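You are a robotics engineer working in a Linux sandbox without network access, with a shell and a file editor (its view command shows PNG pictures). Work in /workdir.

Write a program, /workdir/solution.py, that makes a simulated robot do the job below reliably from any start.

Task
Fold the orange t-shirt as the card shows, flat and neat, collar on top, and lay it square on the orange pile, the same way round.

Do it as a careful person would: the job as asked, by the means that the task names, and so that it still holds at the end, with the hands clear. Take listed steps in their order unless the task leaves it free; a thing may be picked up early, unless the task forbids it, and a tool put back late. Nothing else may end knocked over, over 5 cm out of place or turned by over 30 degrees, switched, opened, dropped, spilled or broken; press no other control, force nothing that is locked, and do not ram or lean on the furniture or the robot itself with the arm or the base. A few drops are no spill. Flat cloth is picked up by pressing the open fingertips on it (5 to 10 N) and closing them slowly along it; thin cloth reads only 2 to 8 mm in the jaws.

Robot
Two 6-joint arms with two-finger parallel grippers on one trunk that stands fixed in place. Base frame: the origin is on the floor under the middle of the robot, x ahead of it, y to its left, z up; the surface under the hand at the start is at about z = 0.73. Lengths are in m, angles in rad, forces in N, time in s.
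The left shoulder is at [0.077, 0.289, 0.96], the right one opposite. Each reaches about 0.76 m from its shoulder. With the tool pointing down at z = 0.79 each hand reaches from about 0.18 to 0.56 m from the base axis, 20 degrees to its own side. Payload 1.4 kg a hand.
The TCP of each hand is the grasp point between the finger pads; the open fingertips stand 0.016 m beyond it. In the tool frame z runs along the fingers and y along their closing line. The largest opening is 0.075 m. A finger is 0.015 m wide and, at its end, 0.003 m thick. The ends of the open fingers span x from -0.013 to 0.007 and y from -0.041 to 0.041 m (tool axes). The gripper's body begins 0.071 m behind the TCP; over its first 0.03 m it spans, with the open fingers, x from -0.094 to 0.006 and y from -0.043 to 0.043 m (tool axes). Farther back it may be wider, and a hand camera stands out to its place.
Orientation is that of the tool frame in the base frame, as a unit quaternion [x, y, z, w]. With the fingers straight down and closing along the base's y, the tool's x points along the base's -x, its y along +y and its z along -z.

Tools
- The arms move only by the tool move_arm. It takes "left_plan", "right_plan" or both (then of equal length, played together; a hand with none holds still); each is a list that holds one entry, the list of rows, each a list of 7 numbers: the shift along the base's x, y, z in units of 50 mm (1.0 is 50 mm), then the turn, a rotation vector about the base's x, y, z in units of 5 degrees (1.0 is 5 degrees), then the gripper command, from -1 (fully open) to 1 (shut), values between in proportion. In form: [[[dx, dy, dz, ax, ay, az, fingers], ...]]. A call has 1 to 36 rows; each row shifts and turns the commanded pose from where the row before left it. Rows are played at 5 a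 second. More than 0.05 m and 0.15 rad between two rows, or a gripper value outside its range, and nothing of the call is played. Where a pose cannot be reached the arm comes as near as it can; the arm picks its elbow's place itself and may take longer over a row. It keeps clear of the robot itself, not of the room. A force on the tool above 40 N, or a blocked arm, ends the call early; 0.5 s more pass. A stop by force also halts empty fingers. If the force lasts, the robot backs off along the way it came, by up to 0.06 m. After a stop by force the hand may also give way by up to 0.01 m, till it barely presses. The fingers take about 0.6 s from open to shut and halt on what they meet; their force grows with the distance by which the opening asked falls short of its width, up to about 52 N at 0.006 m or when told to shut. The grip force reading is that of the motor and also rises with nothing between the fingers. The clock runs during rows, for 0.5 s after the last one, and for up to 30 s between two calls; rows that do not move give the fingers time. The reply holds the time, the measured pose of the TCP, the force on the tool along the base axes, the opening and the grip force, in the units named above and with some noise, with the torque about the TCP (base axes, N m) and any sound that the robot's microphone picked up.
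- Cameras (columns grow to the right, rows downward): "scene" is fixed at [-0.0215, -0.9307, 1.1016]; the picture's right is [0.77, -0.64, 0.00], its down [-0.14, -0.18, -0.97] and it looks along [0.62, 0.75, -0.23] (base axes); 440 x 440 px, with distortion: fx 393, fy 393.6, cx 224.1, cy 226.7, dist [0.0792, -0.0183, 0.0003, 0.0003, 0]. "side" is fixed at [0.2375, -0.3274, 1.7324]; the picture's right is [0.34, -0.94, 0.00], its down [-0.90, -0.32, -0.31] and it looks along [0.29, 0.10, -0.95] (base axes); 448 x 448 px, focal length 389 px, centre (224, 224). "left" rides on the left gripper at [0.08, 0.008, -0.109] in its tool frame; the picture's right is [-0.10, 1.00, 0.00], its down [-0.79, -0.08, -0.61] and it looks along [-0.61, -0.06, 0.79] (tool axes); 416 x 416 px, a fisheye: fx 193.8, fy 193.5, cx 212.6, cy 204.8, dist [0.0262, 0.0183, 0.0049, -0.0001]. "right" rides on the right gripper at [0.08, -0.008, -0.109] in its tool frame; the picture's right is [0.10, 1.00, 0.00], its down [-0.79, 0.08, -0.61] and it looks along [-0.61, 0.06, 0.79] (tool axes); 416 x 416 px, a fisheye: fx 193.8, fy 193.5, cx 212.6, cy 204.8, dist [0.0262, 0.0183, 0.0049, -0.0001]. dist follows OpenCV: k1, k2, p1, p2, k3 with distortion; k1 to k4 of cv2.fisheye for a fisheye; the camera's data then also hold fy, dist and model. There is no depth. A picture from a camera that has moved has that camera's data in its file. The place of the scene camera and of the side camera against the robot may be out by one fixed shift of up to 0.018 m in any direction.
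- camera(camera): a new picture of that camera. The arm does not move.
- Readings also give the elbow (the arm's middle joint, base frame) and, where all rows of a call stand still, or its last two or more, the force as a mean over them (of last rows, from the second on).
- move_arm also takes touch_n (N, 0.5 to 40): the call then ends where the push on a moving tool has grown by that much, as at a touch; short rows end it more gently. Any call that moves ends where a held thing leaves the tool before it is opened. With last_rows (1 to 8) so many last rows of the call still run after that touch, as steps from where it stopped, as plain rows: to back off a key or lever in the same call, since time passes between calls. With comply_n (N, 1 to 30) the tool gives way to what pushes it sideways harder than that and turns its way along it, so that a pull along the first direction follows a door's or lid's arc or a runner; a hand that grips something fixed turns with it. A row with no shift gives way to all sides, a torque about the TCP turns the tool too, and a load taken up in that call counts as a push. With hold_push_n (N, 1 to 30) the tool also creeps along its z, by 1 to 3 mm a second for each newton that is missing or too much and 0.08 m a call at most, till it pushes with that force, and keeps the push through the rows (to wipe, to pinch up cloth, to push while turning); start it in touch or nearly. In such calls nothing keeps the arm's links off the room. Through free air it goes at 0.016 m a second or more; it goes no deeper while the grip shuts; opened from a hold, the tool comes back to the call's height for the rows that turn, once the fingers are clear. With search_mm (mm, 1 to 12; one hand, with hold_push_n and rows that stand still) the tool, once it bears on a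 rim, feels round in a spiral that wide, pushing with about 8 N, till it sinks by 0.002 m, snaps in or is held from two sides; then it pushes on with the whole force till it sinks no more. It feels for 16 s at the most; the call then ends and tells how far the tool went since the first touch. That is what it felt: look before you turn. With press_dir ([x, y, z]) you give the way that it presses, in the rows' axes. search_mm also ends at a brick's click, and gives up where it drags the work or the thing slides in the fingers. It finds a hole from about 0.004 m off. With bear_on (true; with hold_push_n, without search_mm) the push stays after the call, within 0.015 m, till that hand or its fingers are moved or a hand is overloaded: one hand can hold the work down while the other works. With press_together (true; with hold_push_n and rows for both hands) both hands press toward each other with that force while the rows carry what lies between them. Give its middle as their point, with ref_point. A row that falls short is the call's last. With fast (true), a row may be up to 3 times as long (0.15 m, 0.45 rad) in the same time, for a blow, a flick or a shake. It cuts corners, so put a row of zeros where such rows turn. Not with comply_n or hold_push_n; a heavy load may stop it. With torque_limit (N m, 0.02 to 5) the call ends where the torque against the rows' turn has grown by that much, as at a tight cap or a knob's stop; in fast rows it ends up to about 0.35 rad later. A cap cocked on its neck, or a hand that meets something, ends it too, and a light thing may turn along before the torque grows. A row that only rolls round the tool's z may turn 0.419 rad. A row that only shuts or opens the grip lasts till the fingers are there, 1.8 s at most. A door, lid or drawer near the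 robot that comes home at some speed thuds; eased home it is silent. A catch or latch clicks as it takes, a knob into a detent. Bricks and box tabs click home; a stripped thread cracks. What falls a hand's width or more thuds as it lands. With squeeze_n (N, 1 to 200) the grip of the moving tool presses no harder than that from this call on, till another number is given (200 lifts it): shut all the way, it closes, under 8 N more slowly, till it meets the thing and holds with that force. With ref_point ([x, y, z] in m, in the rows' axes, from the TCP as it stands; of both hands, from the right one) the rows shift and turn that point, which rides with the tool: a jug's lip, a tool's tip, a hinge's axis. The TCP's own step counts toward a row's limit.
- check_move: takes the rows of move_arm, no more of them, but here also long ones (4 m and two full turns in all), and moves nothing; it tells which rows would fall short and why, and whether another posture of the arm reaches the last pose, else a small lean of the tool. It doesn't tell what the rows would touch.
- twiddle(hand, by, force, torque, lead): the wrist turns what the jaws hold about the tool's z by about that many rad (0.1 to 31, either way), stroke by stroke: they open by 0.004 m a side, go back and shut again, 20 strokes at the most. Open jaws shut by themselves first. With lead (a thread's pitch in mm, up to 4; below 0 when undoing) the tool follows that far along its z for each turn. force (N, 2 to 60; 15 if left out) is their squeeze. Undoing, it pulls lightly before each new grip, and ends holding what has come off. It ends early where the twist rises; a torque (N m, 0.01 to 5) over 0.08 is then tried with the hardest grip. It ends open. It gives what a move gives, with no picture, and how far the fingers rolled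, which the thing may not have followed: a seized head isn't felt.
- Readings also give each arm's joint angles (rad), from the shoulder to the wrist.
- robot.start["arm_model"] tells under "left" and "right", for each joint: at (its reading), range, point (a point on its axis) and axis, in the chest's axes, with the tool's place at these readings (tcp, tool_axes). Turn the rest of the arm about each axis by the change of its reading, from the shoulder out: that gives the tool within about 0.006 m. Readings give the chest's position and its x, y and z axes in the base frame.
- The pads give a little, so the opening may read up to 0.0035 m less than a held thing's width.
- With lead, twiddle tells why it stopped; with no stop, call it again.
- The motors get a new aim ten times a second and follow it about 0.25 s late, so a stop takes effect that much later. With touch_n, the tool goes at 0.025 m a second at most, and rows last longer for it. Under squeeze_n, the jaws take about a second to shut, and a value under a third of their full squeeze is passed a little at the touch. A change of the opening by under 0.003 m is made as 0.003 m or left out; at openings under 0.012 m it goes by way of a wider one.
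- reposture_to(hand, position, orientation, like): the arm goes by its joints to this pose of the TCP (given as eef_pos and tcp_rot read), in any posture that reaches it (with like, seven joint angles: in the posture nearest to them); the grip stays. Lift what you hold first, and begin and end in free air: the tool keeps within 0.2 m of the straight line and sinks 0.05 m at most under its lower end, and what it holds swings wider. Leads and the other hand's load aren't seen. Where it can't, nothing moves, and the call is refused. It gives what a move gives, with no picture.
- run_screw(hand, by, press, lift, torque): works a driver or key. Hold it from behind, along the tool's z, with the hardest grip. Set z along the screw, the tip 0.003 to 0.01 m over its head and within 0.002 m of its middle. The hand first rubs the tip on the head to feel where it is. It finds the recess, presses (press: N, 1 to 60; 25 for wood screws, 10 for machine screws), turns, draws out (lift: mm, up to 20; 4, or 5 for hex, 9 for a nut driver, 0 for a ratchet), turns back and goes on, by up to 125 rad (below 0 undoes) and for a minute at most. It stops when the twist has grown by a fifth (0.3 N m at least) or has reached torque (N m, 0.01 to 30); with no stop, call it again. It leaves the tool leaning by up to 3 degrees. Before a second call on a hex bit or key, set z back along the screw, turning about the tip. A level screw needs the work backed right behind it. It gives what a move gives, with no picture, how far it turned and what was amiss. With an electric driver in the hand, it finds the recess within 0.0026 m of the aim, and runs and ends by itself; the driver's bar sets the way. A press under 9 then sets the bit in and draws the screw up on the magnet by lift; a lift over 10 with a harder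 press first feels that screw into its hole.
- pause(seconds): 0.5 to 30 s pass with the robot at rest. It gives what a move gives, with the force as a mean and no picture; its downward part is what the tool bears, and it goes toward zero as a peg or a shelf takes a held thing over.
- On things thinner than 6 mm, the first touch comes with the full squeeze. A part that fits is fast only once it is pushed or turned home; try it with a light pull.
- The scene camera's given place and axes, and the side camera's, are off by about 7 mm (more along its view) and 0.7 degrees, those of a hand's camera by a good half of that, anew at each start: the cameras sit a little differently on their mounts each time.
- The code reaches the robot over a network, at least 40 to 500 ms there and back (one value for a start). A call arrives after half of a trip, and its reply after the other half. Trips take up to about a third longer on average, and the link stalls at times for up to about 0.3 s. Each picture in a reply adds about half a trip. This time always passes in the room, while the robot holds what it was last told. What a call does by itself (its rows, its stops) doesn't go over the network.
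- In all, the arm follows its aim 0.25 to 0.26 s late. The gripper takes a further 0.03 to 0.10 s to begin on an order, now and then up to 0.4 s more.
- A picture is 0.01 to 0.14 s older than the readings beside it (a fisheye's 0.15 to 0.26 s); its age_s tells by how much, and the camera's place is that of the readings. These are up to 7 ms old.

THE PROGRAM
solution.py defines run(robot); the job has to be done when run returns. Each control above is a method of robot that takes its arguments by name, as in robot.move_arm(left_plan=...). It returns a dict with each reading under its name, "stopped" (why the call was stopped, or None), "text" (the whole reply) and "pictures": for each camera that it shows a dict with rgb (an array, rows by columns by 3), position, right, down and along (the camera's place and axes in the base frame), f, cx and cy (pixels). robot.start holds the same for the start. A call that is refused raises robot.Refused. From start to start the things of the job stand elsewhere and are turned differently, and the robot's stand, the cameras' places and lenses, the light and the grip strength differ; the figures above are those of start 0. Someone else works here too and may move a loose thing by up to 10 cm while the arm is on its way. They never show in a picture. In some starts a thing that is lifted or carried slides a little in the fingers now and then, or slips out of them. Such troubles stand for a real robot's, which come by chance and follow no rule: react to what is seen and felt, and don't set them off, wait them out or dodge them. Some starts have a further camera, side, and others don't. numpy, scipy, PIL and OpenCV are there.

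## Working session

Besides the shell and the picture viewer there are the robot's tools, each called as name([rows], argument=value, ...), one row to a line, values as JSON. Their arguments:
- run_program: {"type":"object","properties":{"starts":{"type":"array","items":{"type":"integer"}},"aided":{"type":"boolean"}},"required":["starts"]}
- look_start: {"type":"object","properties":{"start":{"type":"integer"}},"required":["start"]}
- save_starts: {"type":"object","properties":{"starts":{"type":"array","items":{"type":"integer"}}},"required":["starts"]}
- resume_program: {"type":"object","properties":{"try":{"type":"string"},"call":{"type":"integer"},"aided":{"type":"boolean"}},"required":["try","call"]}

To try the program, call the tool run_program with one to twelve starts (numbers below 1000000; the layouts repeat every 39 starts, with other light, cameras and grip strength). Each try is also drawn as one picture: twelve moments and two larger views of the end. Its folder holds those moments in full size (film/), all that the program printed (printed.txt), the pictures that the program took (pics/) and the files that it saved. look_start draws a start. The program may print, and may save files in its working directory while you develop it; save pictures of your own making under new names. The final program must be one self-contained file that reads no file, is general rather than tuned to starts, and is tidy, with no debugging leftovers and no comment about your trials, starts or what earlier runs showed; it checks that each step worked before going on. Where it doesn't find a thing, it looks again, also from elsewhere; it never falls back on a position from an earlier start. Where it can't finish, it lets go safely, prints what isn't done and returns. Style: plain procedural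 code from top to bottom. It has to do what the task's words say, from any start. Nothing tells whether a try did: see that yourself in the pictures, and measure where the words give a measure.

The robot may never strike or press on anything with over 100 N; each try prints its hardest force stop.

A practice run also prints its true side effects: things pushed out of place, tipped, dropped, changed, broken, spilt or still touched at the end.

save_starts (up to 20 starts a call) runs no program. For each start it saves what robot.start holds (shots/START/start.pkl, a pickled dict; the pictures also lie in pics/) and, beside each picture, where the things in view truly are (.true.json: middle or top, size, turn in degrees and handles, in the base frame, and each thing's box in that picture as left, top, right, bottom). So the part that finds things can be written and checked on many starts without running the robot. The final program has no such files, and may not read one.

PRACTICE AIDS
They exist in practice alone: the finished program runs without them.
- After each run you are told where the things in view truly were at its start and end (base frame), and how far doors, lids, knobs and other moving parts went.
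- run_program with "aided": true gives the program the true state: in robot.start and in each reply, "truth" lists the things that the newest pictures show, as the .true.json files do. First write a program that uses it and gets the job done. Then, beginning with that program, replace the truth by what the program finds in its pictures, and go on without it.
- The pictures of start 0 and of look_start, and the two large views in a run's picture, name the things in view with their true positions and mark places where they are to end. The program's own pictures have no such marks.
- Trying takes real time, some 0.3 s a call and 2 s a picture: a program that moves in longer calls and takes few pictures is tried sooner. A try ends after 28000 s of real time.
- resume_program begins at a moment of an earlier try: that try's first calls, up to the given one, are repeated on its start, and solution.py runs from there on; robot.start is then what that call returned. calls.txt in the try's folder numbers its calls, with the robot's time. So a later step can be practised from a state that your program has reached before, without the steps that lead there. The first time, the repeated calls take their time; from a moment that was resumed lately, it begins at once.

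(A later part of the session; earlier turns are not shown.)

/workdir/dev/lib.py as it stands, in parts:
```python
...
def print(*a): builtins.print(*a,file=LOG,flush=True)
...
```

View /tmp/s1.png

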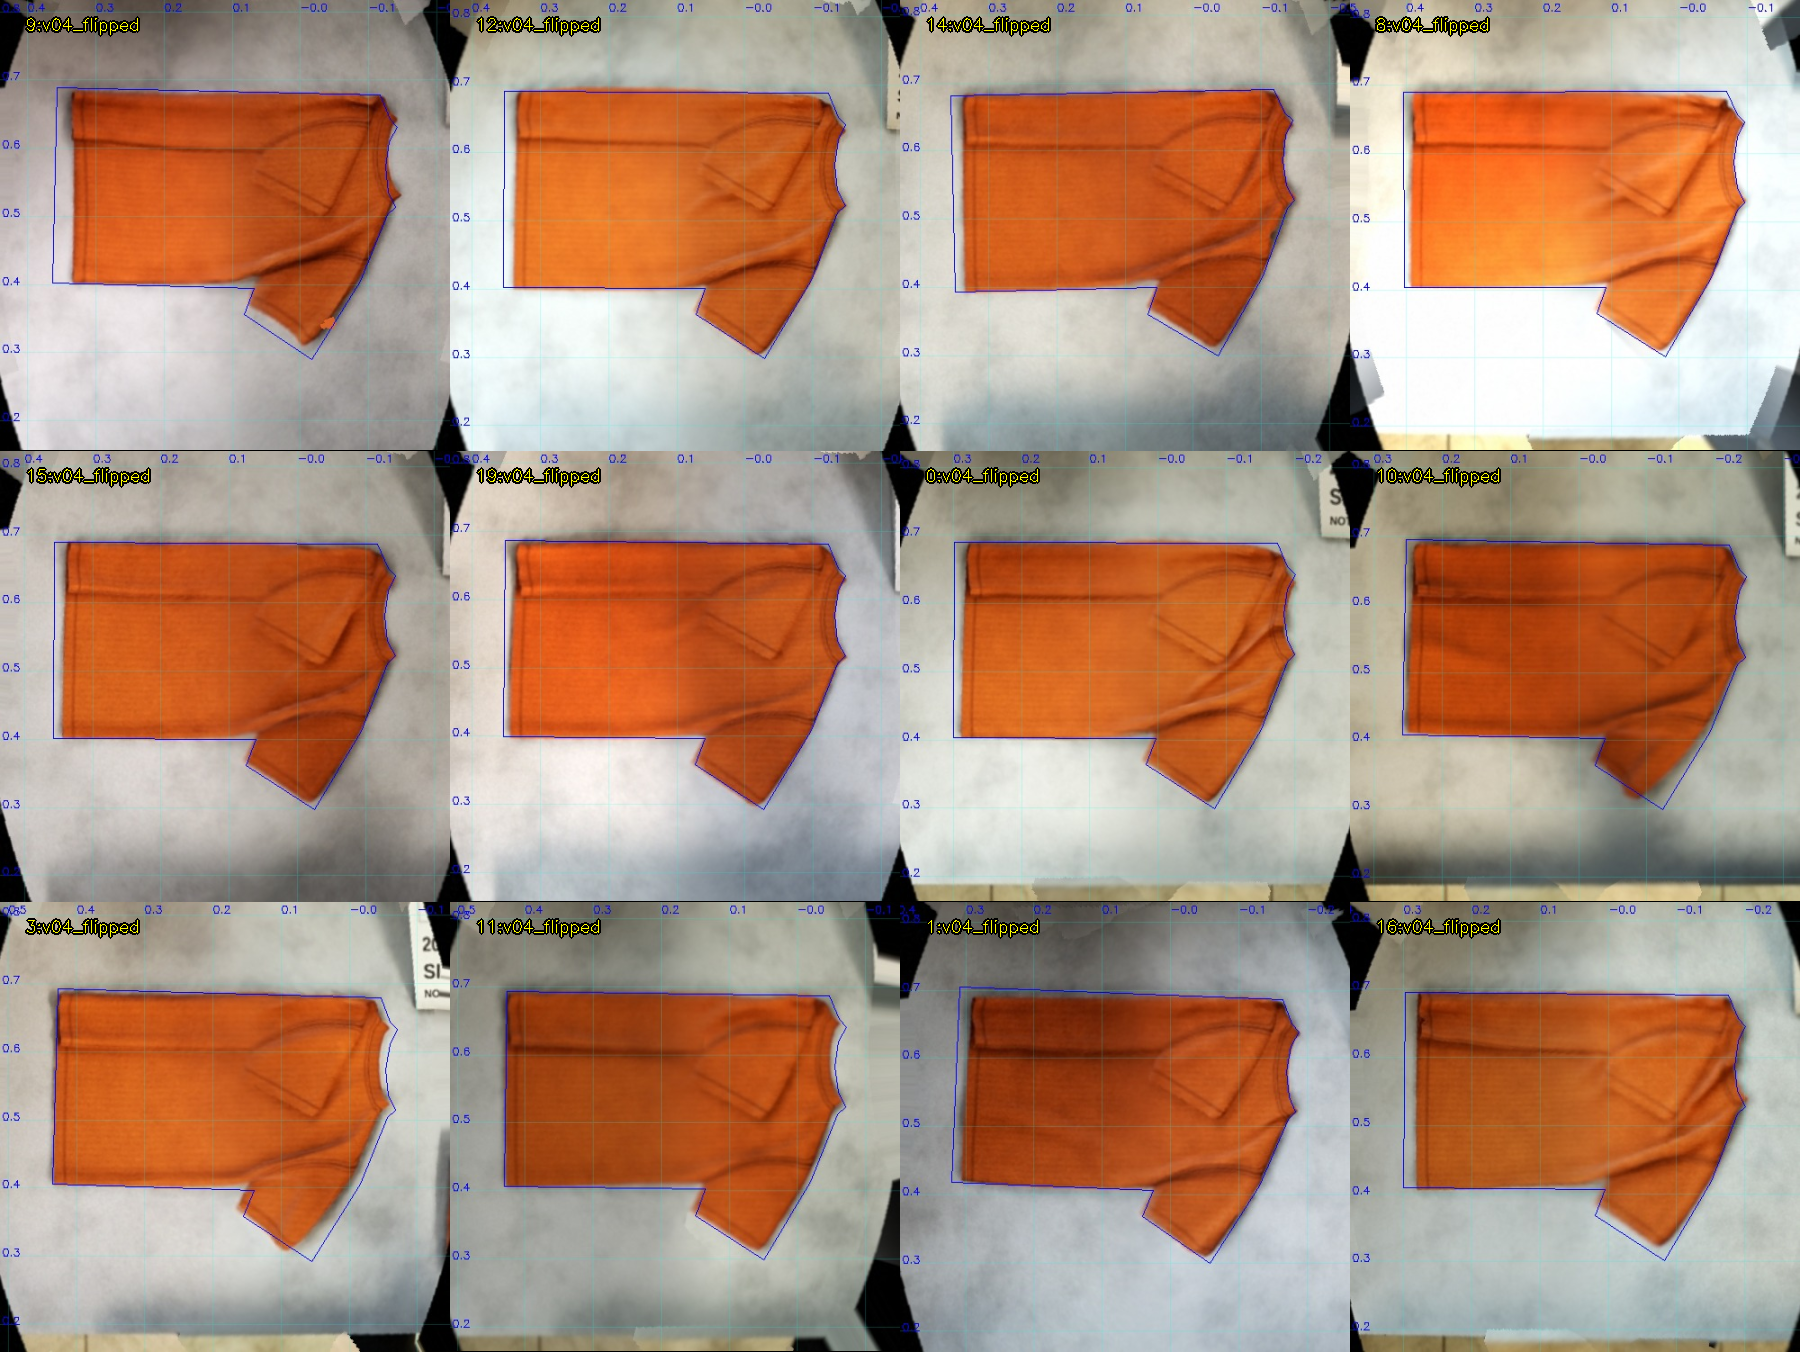

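View /tmp/s3.png

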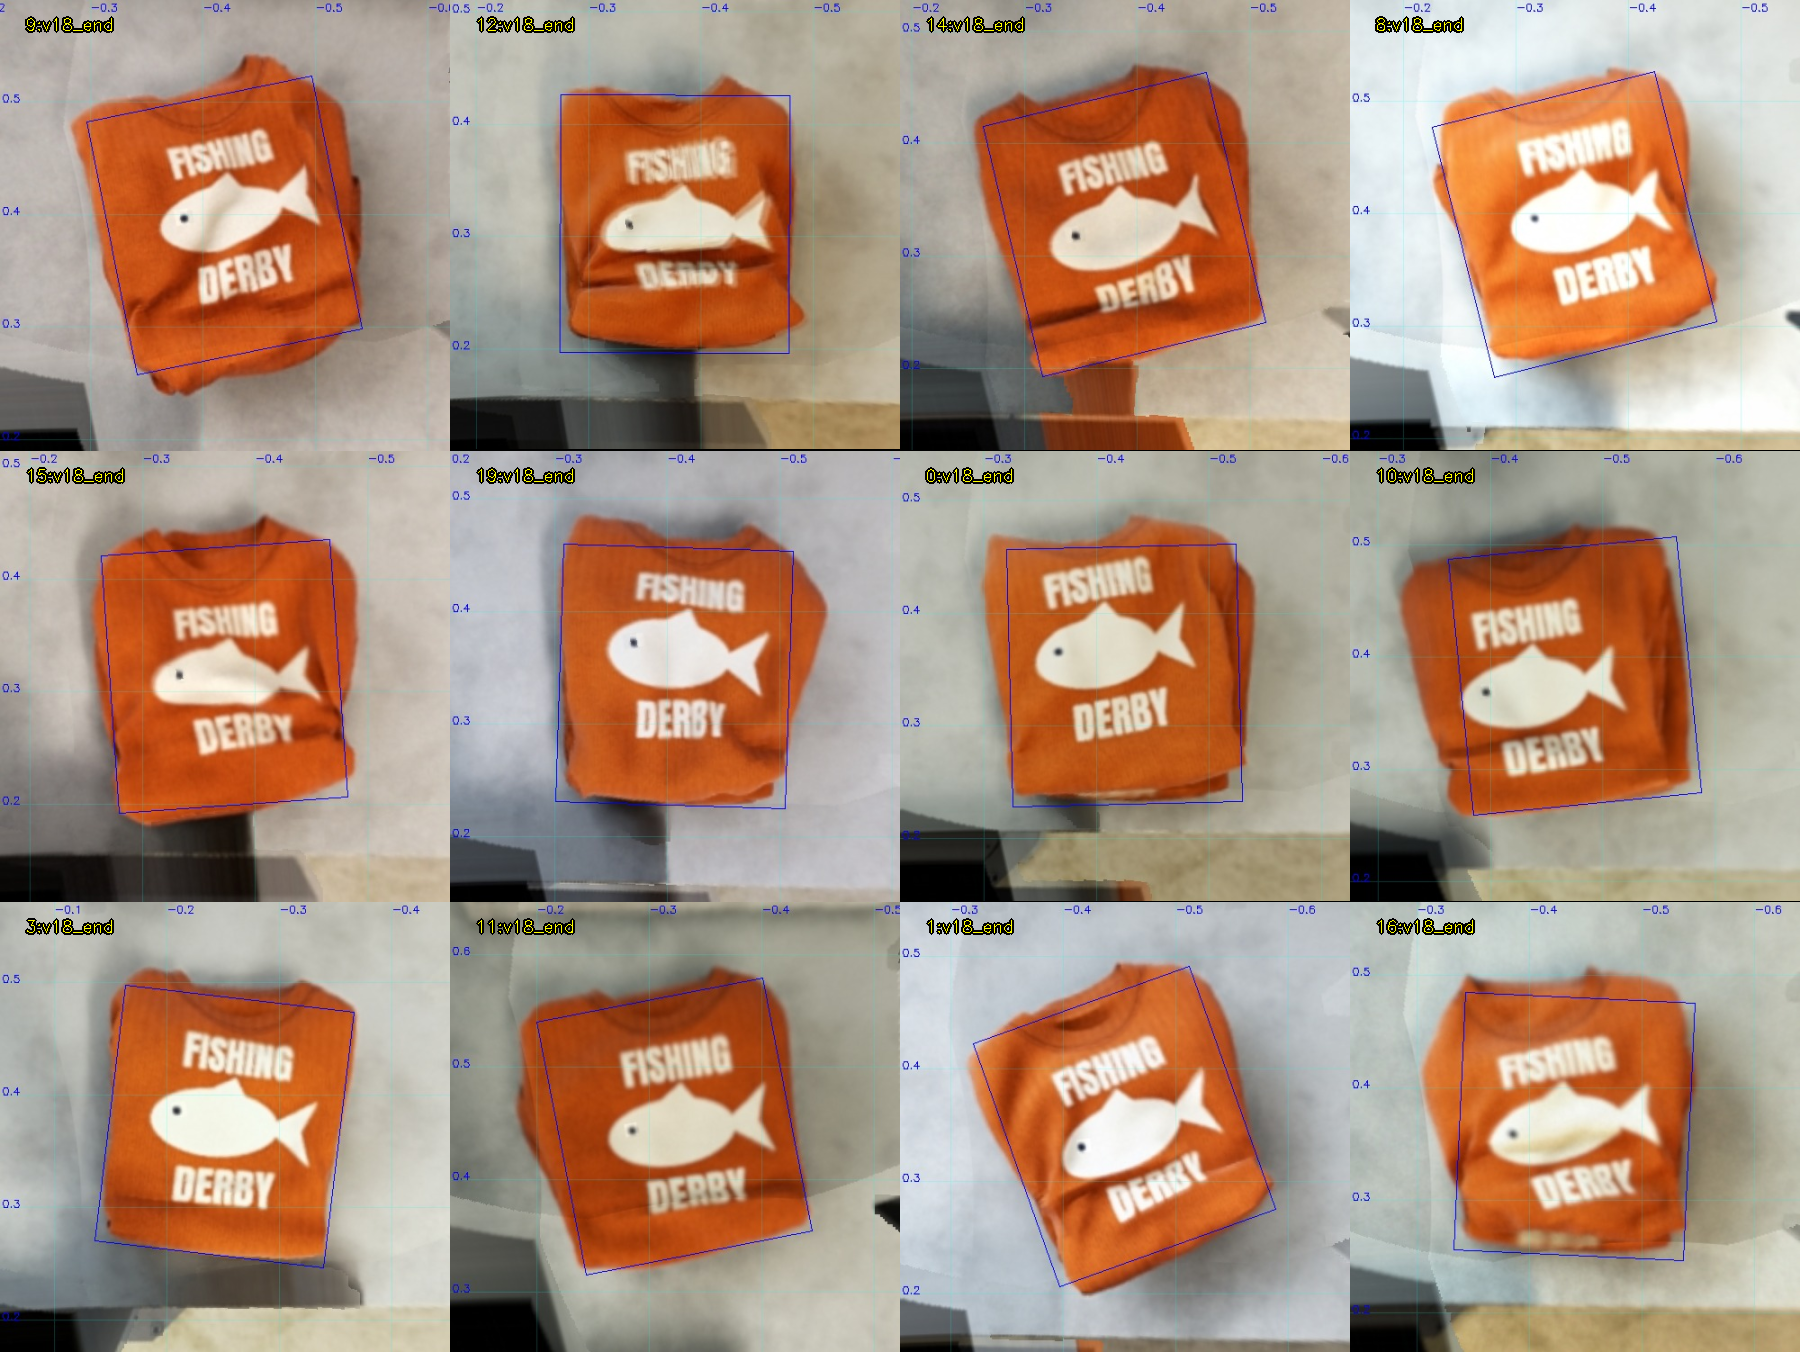

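View /tmp/s4.png

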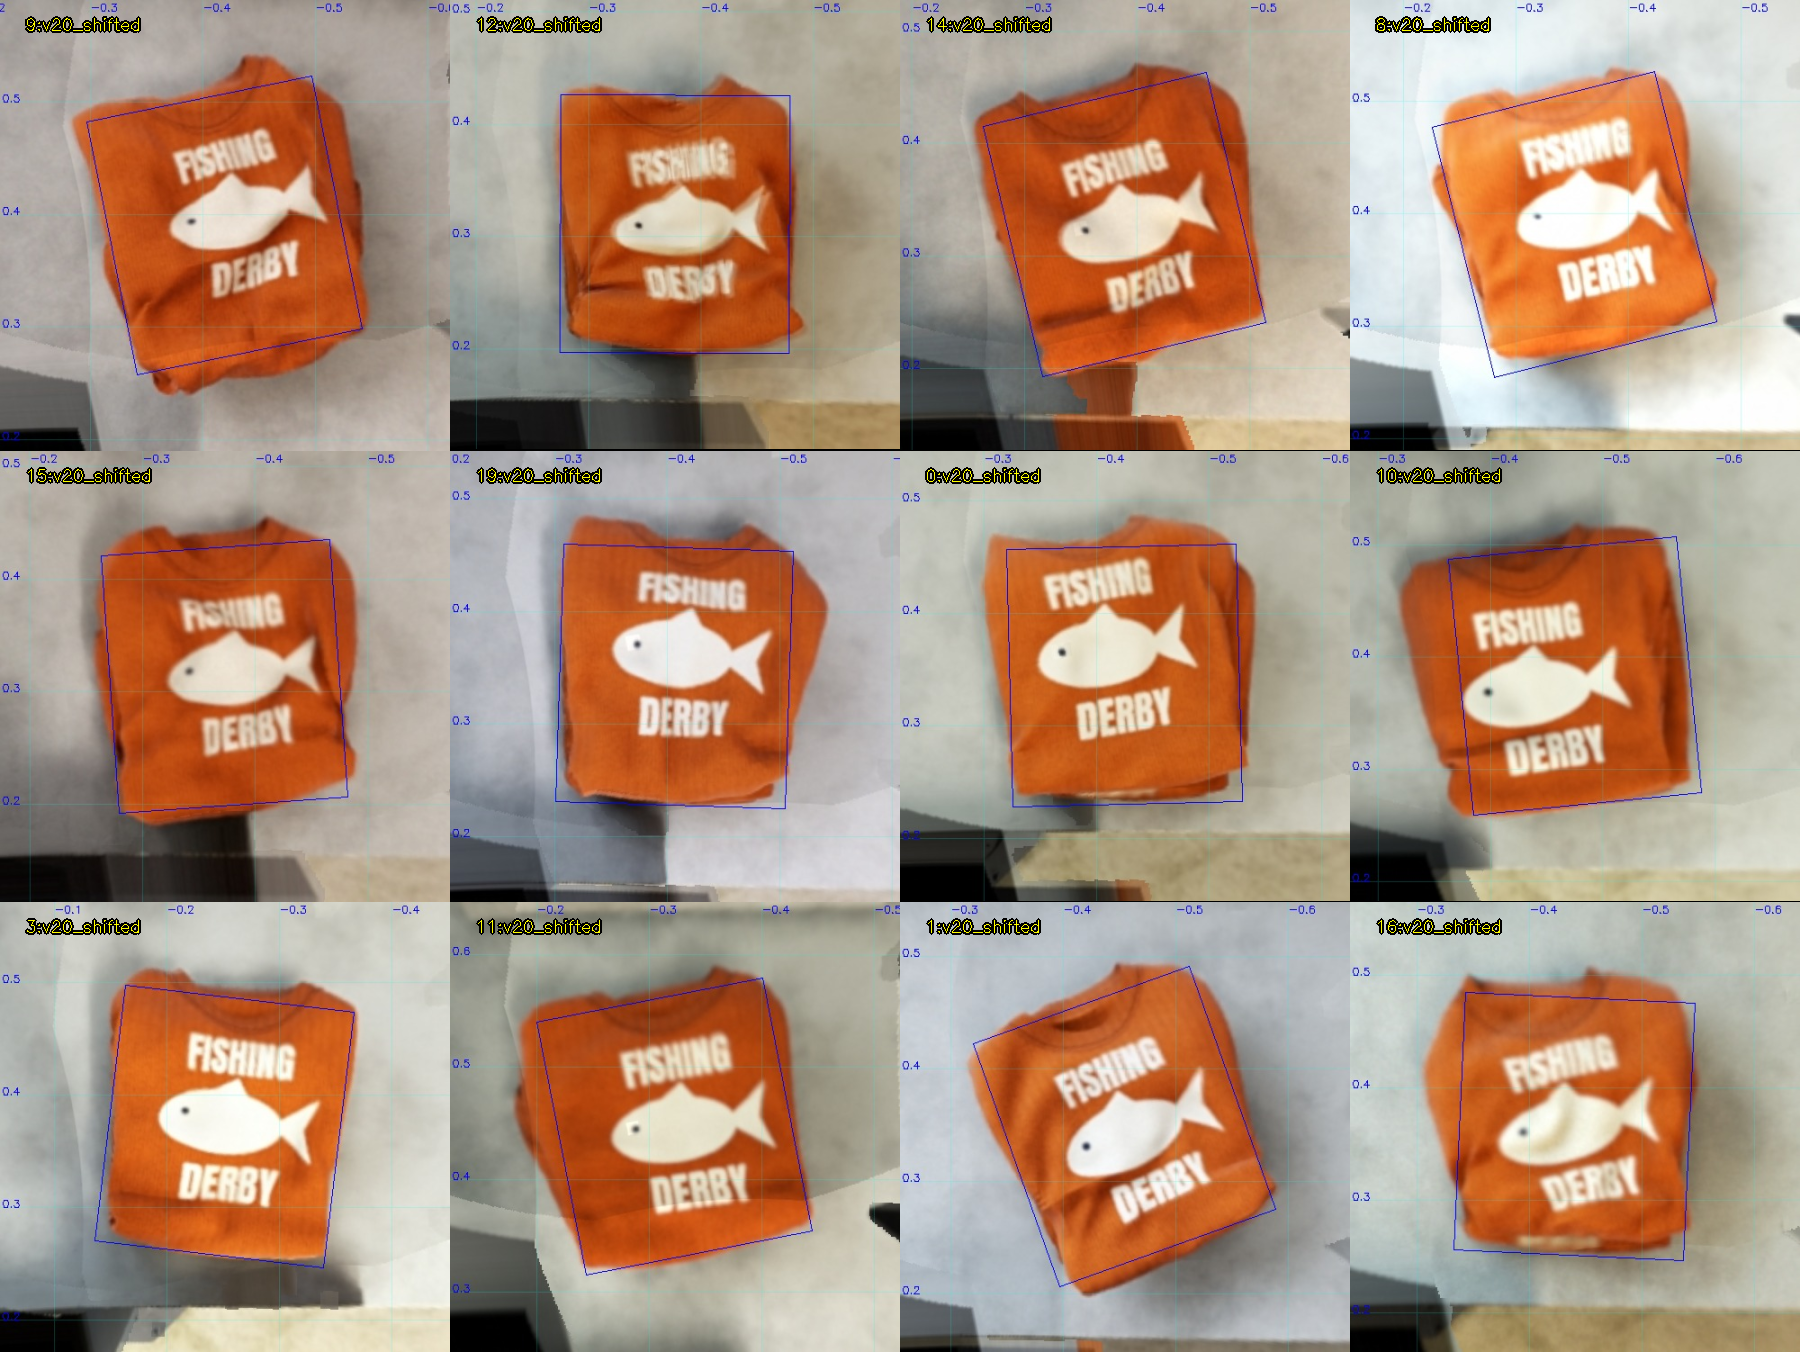

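```bash
cd /workdir; python3 - <<'E'
import cv2,glob,numpy as np
rows=[]
for s in (3,19,0,15):
    r=[]
    for n in('round_scene','lifted_scene','carry_scene','laid_scene','end_scene'):
        im=cv2.imread(glob.glob(f'runs/011_start{s}/v*_{n}.jpg')[0])
        im=cv2.resize(im[130:440,80:390],None,fx=1.25,fy=1.25,interpolation=cv2.INTER_CUBIC);cv2.putText(im,f'{s} {n}',(5,20),0,.6,(0,255,255),1);r.append(im)
    rows.append(np.hstack(r))
cv2.imwrite('/tmp/s.png',np.vstack(rows))
E
for s in 3 19; do grep -v '^  t=' runs/011_start$s/log.txt | cut -c1-330; done
```

```text
survey [0.223  0.1051 0.0063] 0.61442196 [0.3 1.3 0.3 0.7 0.4 1.1 0.2 1.1 0.4 1.2 0.6 0.9 0.3 0.3 0.3 0.4] [ 0.0105 -0.0264  0.026  -0.0568 -0.0018  0.0047  0.0013 -0.004   0.0127  0.0244 -0.0017  0.0017  0.0029  0.0001  0.0001 -0.0036  0.0008 -0.0047  0.0025] [-0.0141 -0.0297  0.0545  0.0535 -0.0562 -0.015   0.0011 -0.0057  0.0
pile0 [ 0.37   -0.25   -0.1396] 0.6343496
SEE turned guess [ 0.4925  0.4294 -1.6408] found [ 0.4822  0.4295 -1.5835] cover 0.86
   truth [[0.666, 0.415, 0.732], [0.303, 0.42, 0.733], [0.202, 0.039, 0.732], [0.748, 0.037, 0.732]] neck [0.474, -0.059, 0.732] top 0.737 open 1.0 {}
ends 0.006804809270605611 0.47286174606480763
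DOWN [('left', [-2.0, -2.0, 0.0]), ('right', [-2.0, -1.0, -0.0])]
PINCH [('left', [0.0, -0.0, 0.0], 0.0031, 49.9), ('right', [-2.0, -1.0, -0.0], 0.0031, 37.1)]
   truth [[0.284, 0.435, 0.887], [0.251, 0.426, 1.104], [0.244, 0.037, 0.993], [0.298, 0.058, 0.791]] neck [0.254, -0.045, 1.053] top 1.164 open 0.14 {}
SEE flipped guess [ 0.575   0.43   -1.5708] found [ 0.5871  0.4304 -1.5985] cover 0.92
   truth [[0.42, 0.427, 0.732], [0.607, 0.418, 0.739], [0.51, 0.031, 0.739], [0.327, 0.066, 0.731]] neck [0.574, -0.054, 0.732] top 0.754 open 0.75 {}
foldA [0.04   0.0985 0.42   0.1066] sideB [ 0.02   -0.182   0.26   -0.1775] hem [ 0.0011 -0.16    0.0001  0.08  ] tip [ 0.3492 -0.2653]
DOWN [('left', [-1.0, -1.0, 1.0]), ('right', [-2.0, -0.0, 2.0])]
PINCH [('left', [4.0, 1.0, 0.0], 0.0024, 49.5), ('right', [4.0, -1.0, 2.0], 0.0029, 49.8)]
SEE sides guess [ 0.5871  0.4304 -1.5985] found [ 0.5951  0.4351 -1.6254] cover 0.89
   truth [[0.545, 0.418, 0.744], [0.6, 0.421, 0.738], [0.508, 0.037, 0.737], [0.589, 0.04, 0.762]] neck [0.57, -0.047, 0.732] top 0.765 open 0.5 {}
edges [0.04   0.0824 0.44   0.106 ] [ 0.04   -0.104   0.44   -0.0845]
SEE strip guess [0.2303 0.0475 0.05  ] found [ 0.2288  0.0856 -0.0345] cover 0.84
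   truth [[0.245, 0.029, 0.744], [0.242, 0.069, 0.743], [0.63, -0.005, 0.735], [0.623, 0.079, 0.761]] neck [0.712, 0.061, 0.732] top 0.763 open 0.49 {}
strip [0.02   0.0672 0.44   0.1052] [ 0.02   -0.104   0.44   -0.0965] [ 0.0104 -0.08   -0.      0.08  ] [ 0.486  -0.03    0.4806  0.03  ]
DOWN [('left', [-0.0, 1.0, -1.0]), ('right', [-2.0, 0.0, -1.0])]
PINCH [('left', [5.0, -1.0, -1.0], 0.0031, 50.0), ('right', [3.0, 5.0, -1.0], 0.0038, 46.6)]
SEE packet guess [ 0.4741  0.0815 -0.0345] found [0.4988 0.0655 0.0155] cover 0.89
   truth [[0.72, 0.039, 0.736], [0.725, 0.063, 0.741], [0.65, -0.004, 0.735], [0.647, 0.082, 0.748]] neck [0.73, 0.063, 0.732] top 0.771 open 0.25 {}
packet [[[0.036, 0.106], [0.202, 0.105]], [[0.231, 0.074], [0.23, -0.074]], [[0.202, -0.103], [0.036, -0.091]], [[0.001, -0.074], [0.001, 0.074]]]
SEE round guess [ 0.4794  0.0828 -2.8623] found [ 0.4723  0.1167 -2.5175] cover 0.88
   truth [[0.275, -0.002, 0.735], [0.284, -0.021, 0.738], [0.309, 0.073, 0.735], [0.36, 0.005, 0.749]] neck [0.28, -0.026, 0.732] top 0.769 open 0.26 {}
round [[[0.036, 0.102], [0.202, 0.104]], [[0.237, 0.074], [0.237, -0.074]], [[0.202, -0.102], [0.036, -0.101]], [[0.002, -0.074], [0.0, 0.074]]]
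PILE [ 0.3718 -0.2515 -0.1185] -96.79118989455814
DOWN [('left', [-3.0, -0.0, -3.0]), ('right', [-2.0, -1.0, 2.0])]
PINCH [('left', [-2.0, -4.0, -4.0], 0.005, 36.1), ('right', [-2.0, 0.0, -2.0], 0.0084, 8.4)]
SHIFT 0.0 free 0.20060734093373822 half 0.0830480768744621 off -0.0021754035202194563
   truth [[0.367, 0.102, 0.83], [0.414, 0.036, 0.813], [0.382, 0.134, 0.876], [0.424, 0.047, 0.867]] neck [0.42, 0.085, 0.793] top 1.052 open 0.08 {}
   truth [[0.48, -0.226, 0.812], [0.466, -0.32, 0.809], [0.508, -0.22, 0.86], [0.482, -0.303, 0.854]] neck [0.502, -0.285, 0.784] top 1.04 open 0.08 {}
   truth [[0.469, -0.207, 0.778], [0.449, -0.303, 0.773], [0.447, -0.206, 0.8], [0.426, -0.287, 0.783]] neck [0.501, -0.271, 0.756] top 0.818 open 0.26 {}
   truth [[0.47, -0.207, 0.778], [0.449, -0.303, 0.773], [0.448, -0.207, 0.8], [0.426, -0.287, 0.783]] neck [0.502, -0.271, 0.756] top 0.814 open 0.27 {}
   truth [[0.47, -0.207, 0.778], [0.449, -0.303, 0.773], [0.448, -0.209, 0.799], [0.427, -0.287, 0.783]] neck [0.502, -0.272, 0.755] top 0.816 open 0.27 {}
survey [ 0.1716 -0.0019 -0.007 ] 0.6853172 [0.9 0.8 0.9 0.8 0.3 0.4 0.3 0.4 0.5 0.3 0.5 0.6 0.5 0.4 0.3 0.4] [-0.0006 -0.0323  0.0373  0.0405  0.0321  0.0239  0.0012 -0.0047  0.0153  0.0279  0.0006  0.0033  0.0042  0.0012 -0.0006 -0.0003 -0.0072 -0.0013 -0.0049] [ 0.004  -0.0388  0.0405 -0.0279  0.0256 -0.078   0.0015 -0.004   0
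pile0 [ 0.35 -0.41  0.  ] 0.5830598
SEE turned guess [ 0.4925  0.3425 -1.6408] found [ 0.479   0.3408 -1.5718] cover 0.84
   truth [[0.66, 0.342, 0.732], [0.298, 0.341, 0.733], [0.204, -0.045, 0.732], [0.75, -0.028, 0.732]] neck [0.48, -0.134, 0.732] top 0.738 open 1.0 {}
ends 0.0036946697862856965 0.4708161261945427
DOWN [('left', [-1.0, -0.0, -0.0]), ('right', [-2.0, -1.0, 3.0])]
PINCH [('left', [0.0, -0.0, -0.0], 0.0032, 46.9), ('right', [0.0, -1.0, 3.0], 0.0036, 41.2)]
   truth [[0.27, 0.358, 0.88], [0.245, 0.344, 1.102], [0.242, -0.047, 1.0], [0.282, -0.023, 0.779]] neck [0.257, -0.125, 1.047] top 1.163 open 0.13 {}
SEE flipped guess [ 0.575   0.3431 -1.5708] found [ 0.5811  0.3526 -1.5802] cover 0.96
   truth [[0.406, 0.35, 0.732], [0.601, 0.337, 0.738], [0.52, -0.048, 0.739], [0.31, -0.029, 0.733]] neck [0.574, -0.129, 0.732] top 0.755 open 0.78 {}
foldA [0.04   0.1056 0.42   0.1047] sideB [ 0.02   -0.1842  0.26   -0.1797] hem [ 0.0082 -0.16    0.0159  0.08  ] tip [ 0.3745 -0.2764]
DOWN [('left', [1.0, -1.0, -0.0]), ('right', [-1.0, -0.0, 5.0])]
PINCH [('left', [1.0, -1.0, -0.0], 0.0025, 53.5), ('right', [-3.0, -0.0, 5.0], 0.0019, 53.6)]
SEE sides guess [ 0.5811  0.3526 -1.5802] found [ 0.579   0.3457 -1.5967] cover 0.92
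   truth [[0.539, 0.345, 0.749], [0.589, 0.34, 0.739], [0.509, -0.042, 0.739], [0.565, -0.004, 0.764]] neck [0.561, -0.124, 0.732] top 0.772 open 0.52 {}
edges [0.04   0.0966 0.44   0.1033] [ 0.04   -0.101   0.44   -0.0993]
SEE strip guess [ 0.2303 -0.0244  0.05  ] found [ 0.223  -0.0235  0.0461] cover 0.86
   truth [[0.241, -0.019, 0.749], [0.238, 0.008, 0.737], [0.628, -0.06, 0.738], [0.582, 0.0, 0.766]] neck [0.708, -0.005, 0.732] top 0.773 open 0.5 {}
strip [0.02   0.0982 0.44   0.1043] [ 0.02   -0.0699  0.44   -0.104 ] [ 0.0045 -0.08    0.0057  0.08  ] [ 0.4814 -0.03    0.4841  0.03  ]
DOWN [('left', [1.0, -2.0, 0.0]), ('right', [3.0, 2.0, 1.0])]
PINCH [('left', [9.0, -4.0, 1.0], 0.004, 54.5), ('right', [9.0, 6.0, 1.0], 0.0038, 54.0)]
SEE packet guess [ 0.4675 -0.0121  0.0461] found [ 0.4924 -0.0183  0.0932] cover 0.90
   truth [[0.704, 0.004, 0.734], [0.724, 0.021, 0.746], [0.646, -0.057, 0.736], [0.616, -0.002, 0.748]] neck [0.722, 0.001, 0.732] top 0.771 open 0.26 {}
packet [[[0.036, 0.106], [0.202, 0.108]], [[0.232, 0.074], [0.228, -0.074]], [[0.202, -0.108], [0.036, -0.102]], [[-0.0, -0.074], [0.003, 0.074]]]
SEE round guess [ 0.4794 -0.0272 -2.8623] found [ 0.4803 -0.0079 -2.651 ] cover 0.87
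   truth [[0.289, -0.104, 0.734], [0.279, -0.122, 0.742], [0.321, -0.027, 0.735], [0.37, -0.064, 0.75]] neck [0.275, -0.111, 0.732] top 0.77 open 0.26 {}
round [[[0.036, 0.101], [0.202, 0.103]], [[0.235, 0.074], [0.233, -0.074]], [[0.202, -0.1], [0.036, -0.103]], [[0.003, -0.074], [-0.0, 0.074]]]
PILE [ 0.3422 -0.4061 -0.0329] -91.88711771200633
DOWN [('left', [-0.0, 0.0, -4.0]), ('right', [-0.0, -1.0, 0.0])]
PINCH [('left', [2.0, -3.0, -5.0], 0.004, 54.0), ('right', [-1.0, 0.0, -0.0], 0.0063, 5.8)]
SHIFT 0.0 free 0.19821662597081083 half 0.08333677560561226 off -0.0011875753271972105
   truth [[0.374, -0.026, 0.826], [0.419, -0.117, 0.808], [0.405, -0.014, 0.842], [0.4, -0.051, 0.879]] neck [0.417, -0.033, 0.785] top 1.044 open 0.09 {}
   truth [[0.448, -0.375, 0.806], [0.446, -0.494, 0.796], [0.481, -0.391, 0.828], [0.464, -0.408, 0.851]] neck [0.482, -0.409, 0.773] top 1.026 open 0.09 {}
   truth [[0.435, -0.37, 0.774], [0.425, -0.499, 0.777], [0.451, -0.409, 0.773], [0.415, -0.408, 0.78]] neck [0.477, -0.416, 0.742] top 0.811 open 0.28 {}
   truth [[0.434, -0.368, 0.774], [0.426, -0.498, 0.777], [0.451, -0.408, 0.773], [0.415, -0.407, 0.779]] neck [0.477, -0.414, 0.741] top 0.808 open 0.28 {}
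   truth [[0.434, -0.368, 0.774], [0.427, -0.498, 0.776], [0.451, -0.408, 0.773], [0.416, -0.408, 0.778]] neck [0.477, -0.415, 0.74] top 0.807 open 0.28 {}
```

View /tmp/s.png

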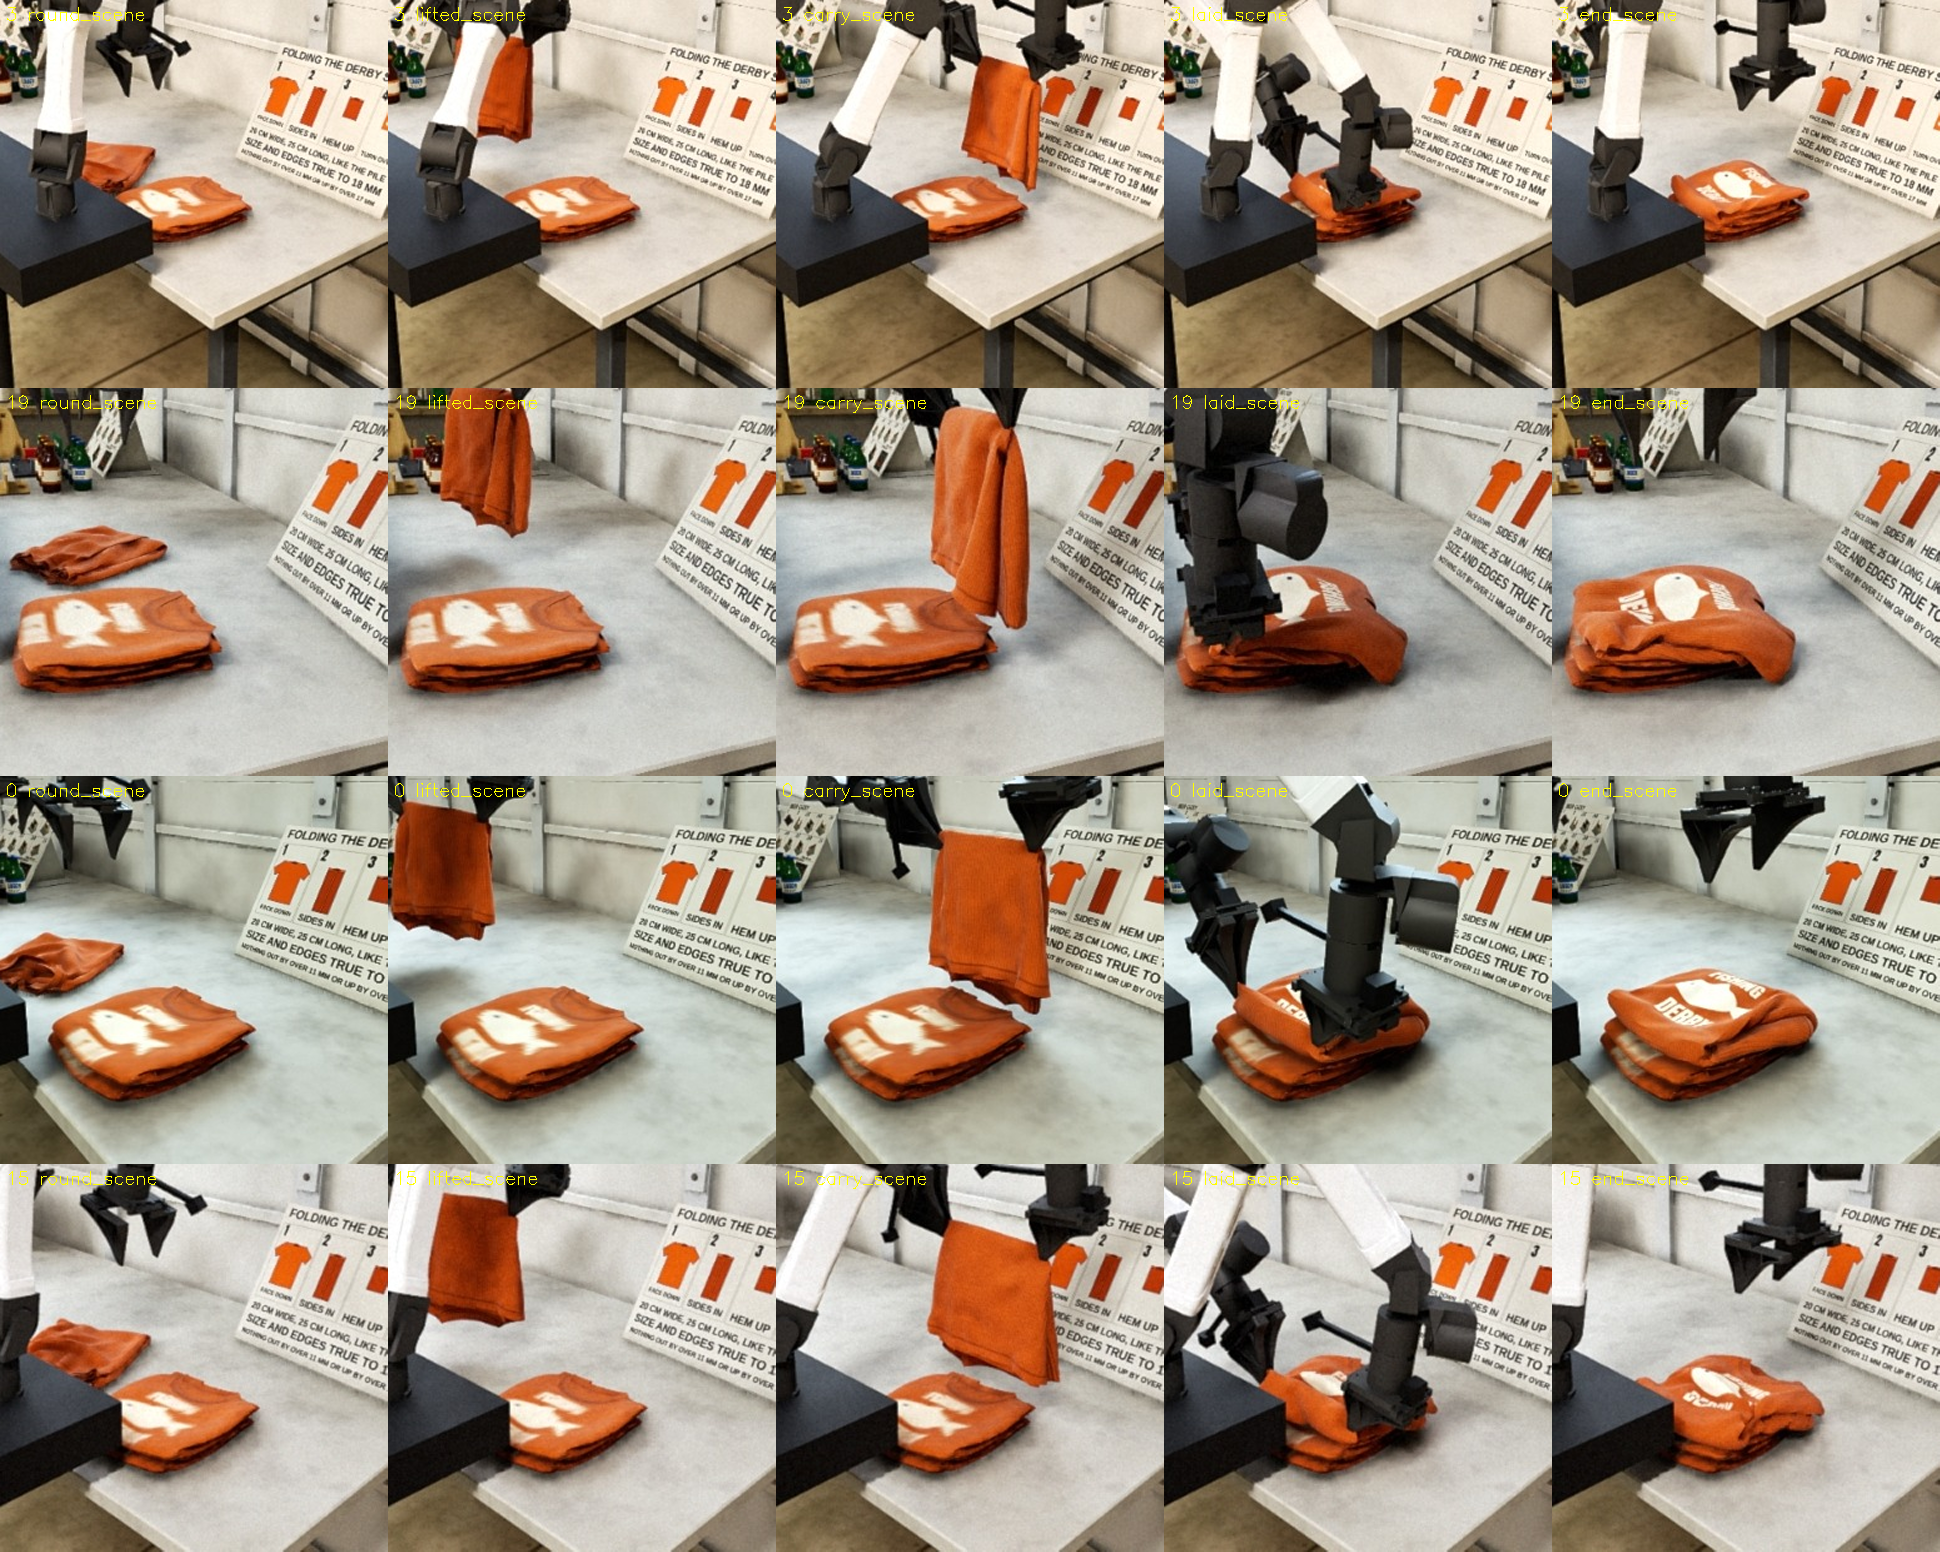

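```bash
cd /workdir; ls runs/011_start3/pics | tail -8; tail -30 runs/011_start3/calls.txt | cut -c1-150; python3 - <<'E'
import json,glob
fs=sorted(glob.glob('runs/011_start3/pics/*true*'))
print(len(fs))
if fs: print(open(fs[-1]).read()[:2500])
E
grep -E 'w=' runs/011_start3/log.txt | awk '{print $1,$2}' | tr '\n' ';'
```

```text
141_scene.json
141_scene.png
146_right.json
146_right.png
149_right.json
149_right.png
150_scene.json
150_scene.png
96 184.7 s move_arm
97 187.5 s move_arm
98 188.6 s move_arm
99 190.5 s move_arm
100 198.1 s move_arm
101 199.2 s move_arm
102 200.4 s move_arm
103 202.1 s move_arm
104 205.9 s move_arm
105 206.1 s camera
106 211.7 s move_arm
107 211.9 s camera
108 213.2 s move_arm
109 217.4 s move_arm
110 217.7 s camera
111 219.8 s move_arm
112 222.5 s move_arm
113 226.9 s move_arm
114 227.1 s camera
115 231.4 s move_arm
116 231.6 s camera
117 232.0 s camera
118 235.7 s move_arm
119 237.3 s move_arm
120 238.6 s move_arm
121 241.6 s move_arm
122 241.8 s camera
123 246.1 s move_arm
124 246.3 s camera
125 246.9 s camera
0
t=2.3 w=2;t=5.7 w=8;t=9.1 w=13;t=12.9 w=19;t=16.2 w=25;t=19.7 w=30;t=23.2 w=37;t=26.0 w=43;t=34.2 w=57;t=35.8 w=65;t=40.9 w=119;t=42.5 w=133;t=46.9 w=136;t=50.9 w=145;t=52.6 w=157;t=55.8 w=197;t=57.3 w=215;t=63.6 w=267;t=68.7 w=313;t=70.8 w=329;t=73.9 w=334;t=78.5 w=347;t=79.6 w=359;t=81.3 w=377;t=84.5 w=424;t=86.0 w=442;t=90.1 w=499;t=92.4 w=522;t=95.0 w=528;t=100.9 w=543;t=102.0 w=552;t=103.6 w=569;t=110.8 w=650;t=112.3 w=670;t=116.7 w=675;t=121.4 w=690;t=122.5 w=701;t=124.3 w=719;t=127.0 w=752;t=128.3 w=773;t=129.9 w=789;t=134.3 w=846;t=136.6 w=878;t=139.6 w=882;t=144.3 w=897;t=145.5 w=912;t=147.1 w=932;t=152.4 w=1008;t=153.8 w=1026;t=158.2 w=1040;t=159.3 w=1051;t=160.9 w=1067;t=164.8 w=1130;t=166.2 w=1150;t=169.3 w=1154;t=172.5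 w=1163;t=176.7 w=1167;t=181.3 w=1173;t=184.7 w=1179;t=187.5 w=1191;t=188.6 w=1207;t=190.5 w=1236;t=198.1 w=1333;t=199.2 w=1351;t=200.4 w=1367;t=202.1 w=1406;t=205.9 w=1482;t=211.7 w=1547;t=213.2 w=1563;t=217.4 w=1618;t=219.8 w=1648;t=222.5 w=1651;t=226.9 w=1655;t=231.4 w=1662;t=235.7 w=1675;t=237.3 w=1693;t=238.6 w=1712;t=241.6 w=1734;t=246.1 w=1741;# Notes (dev only)
```

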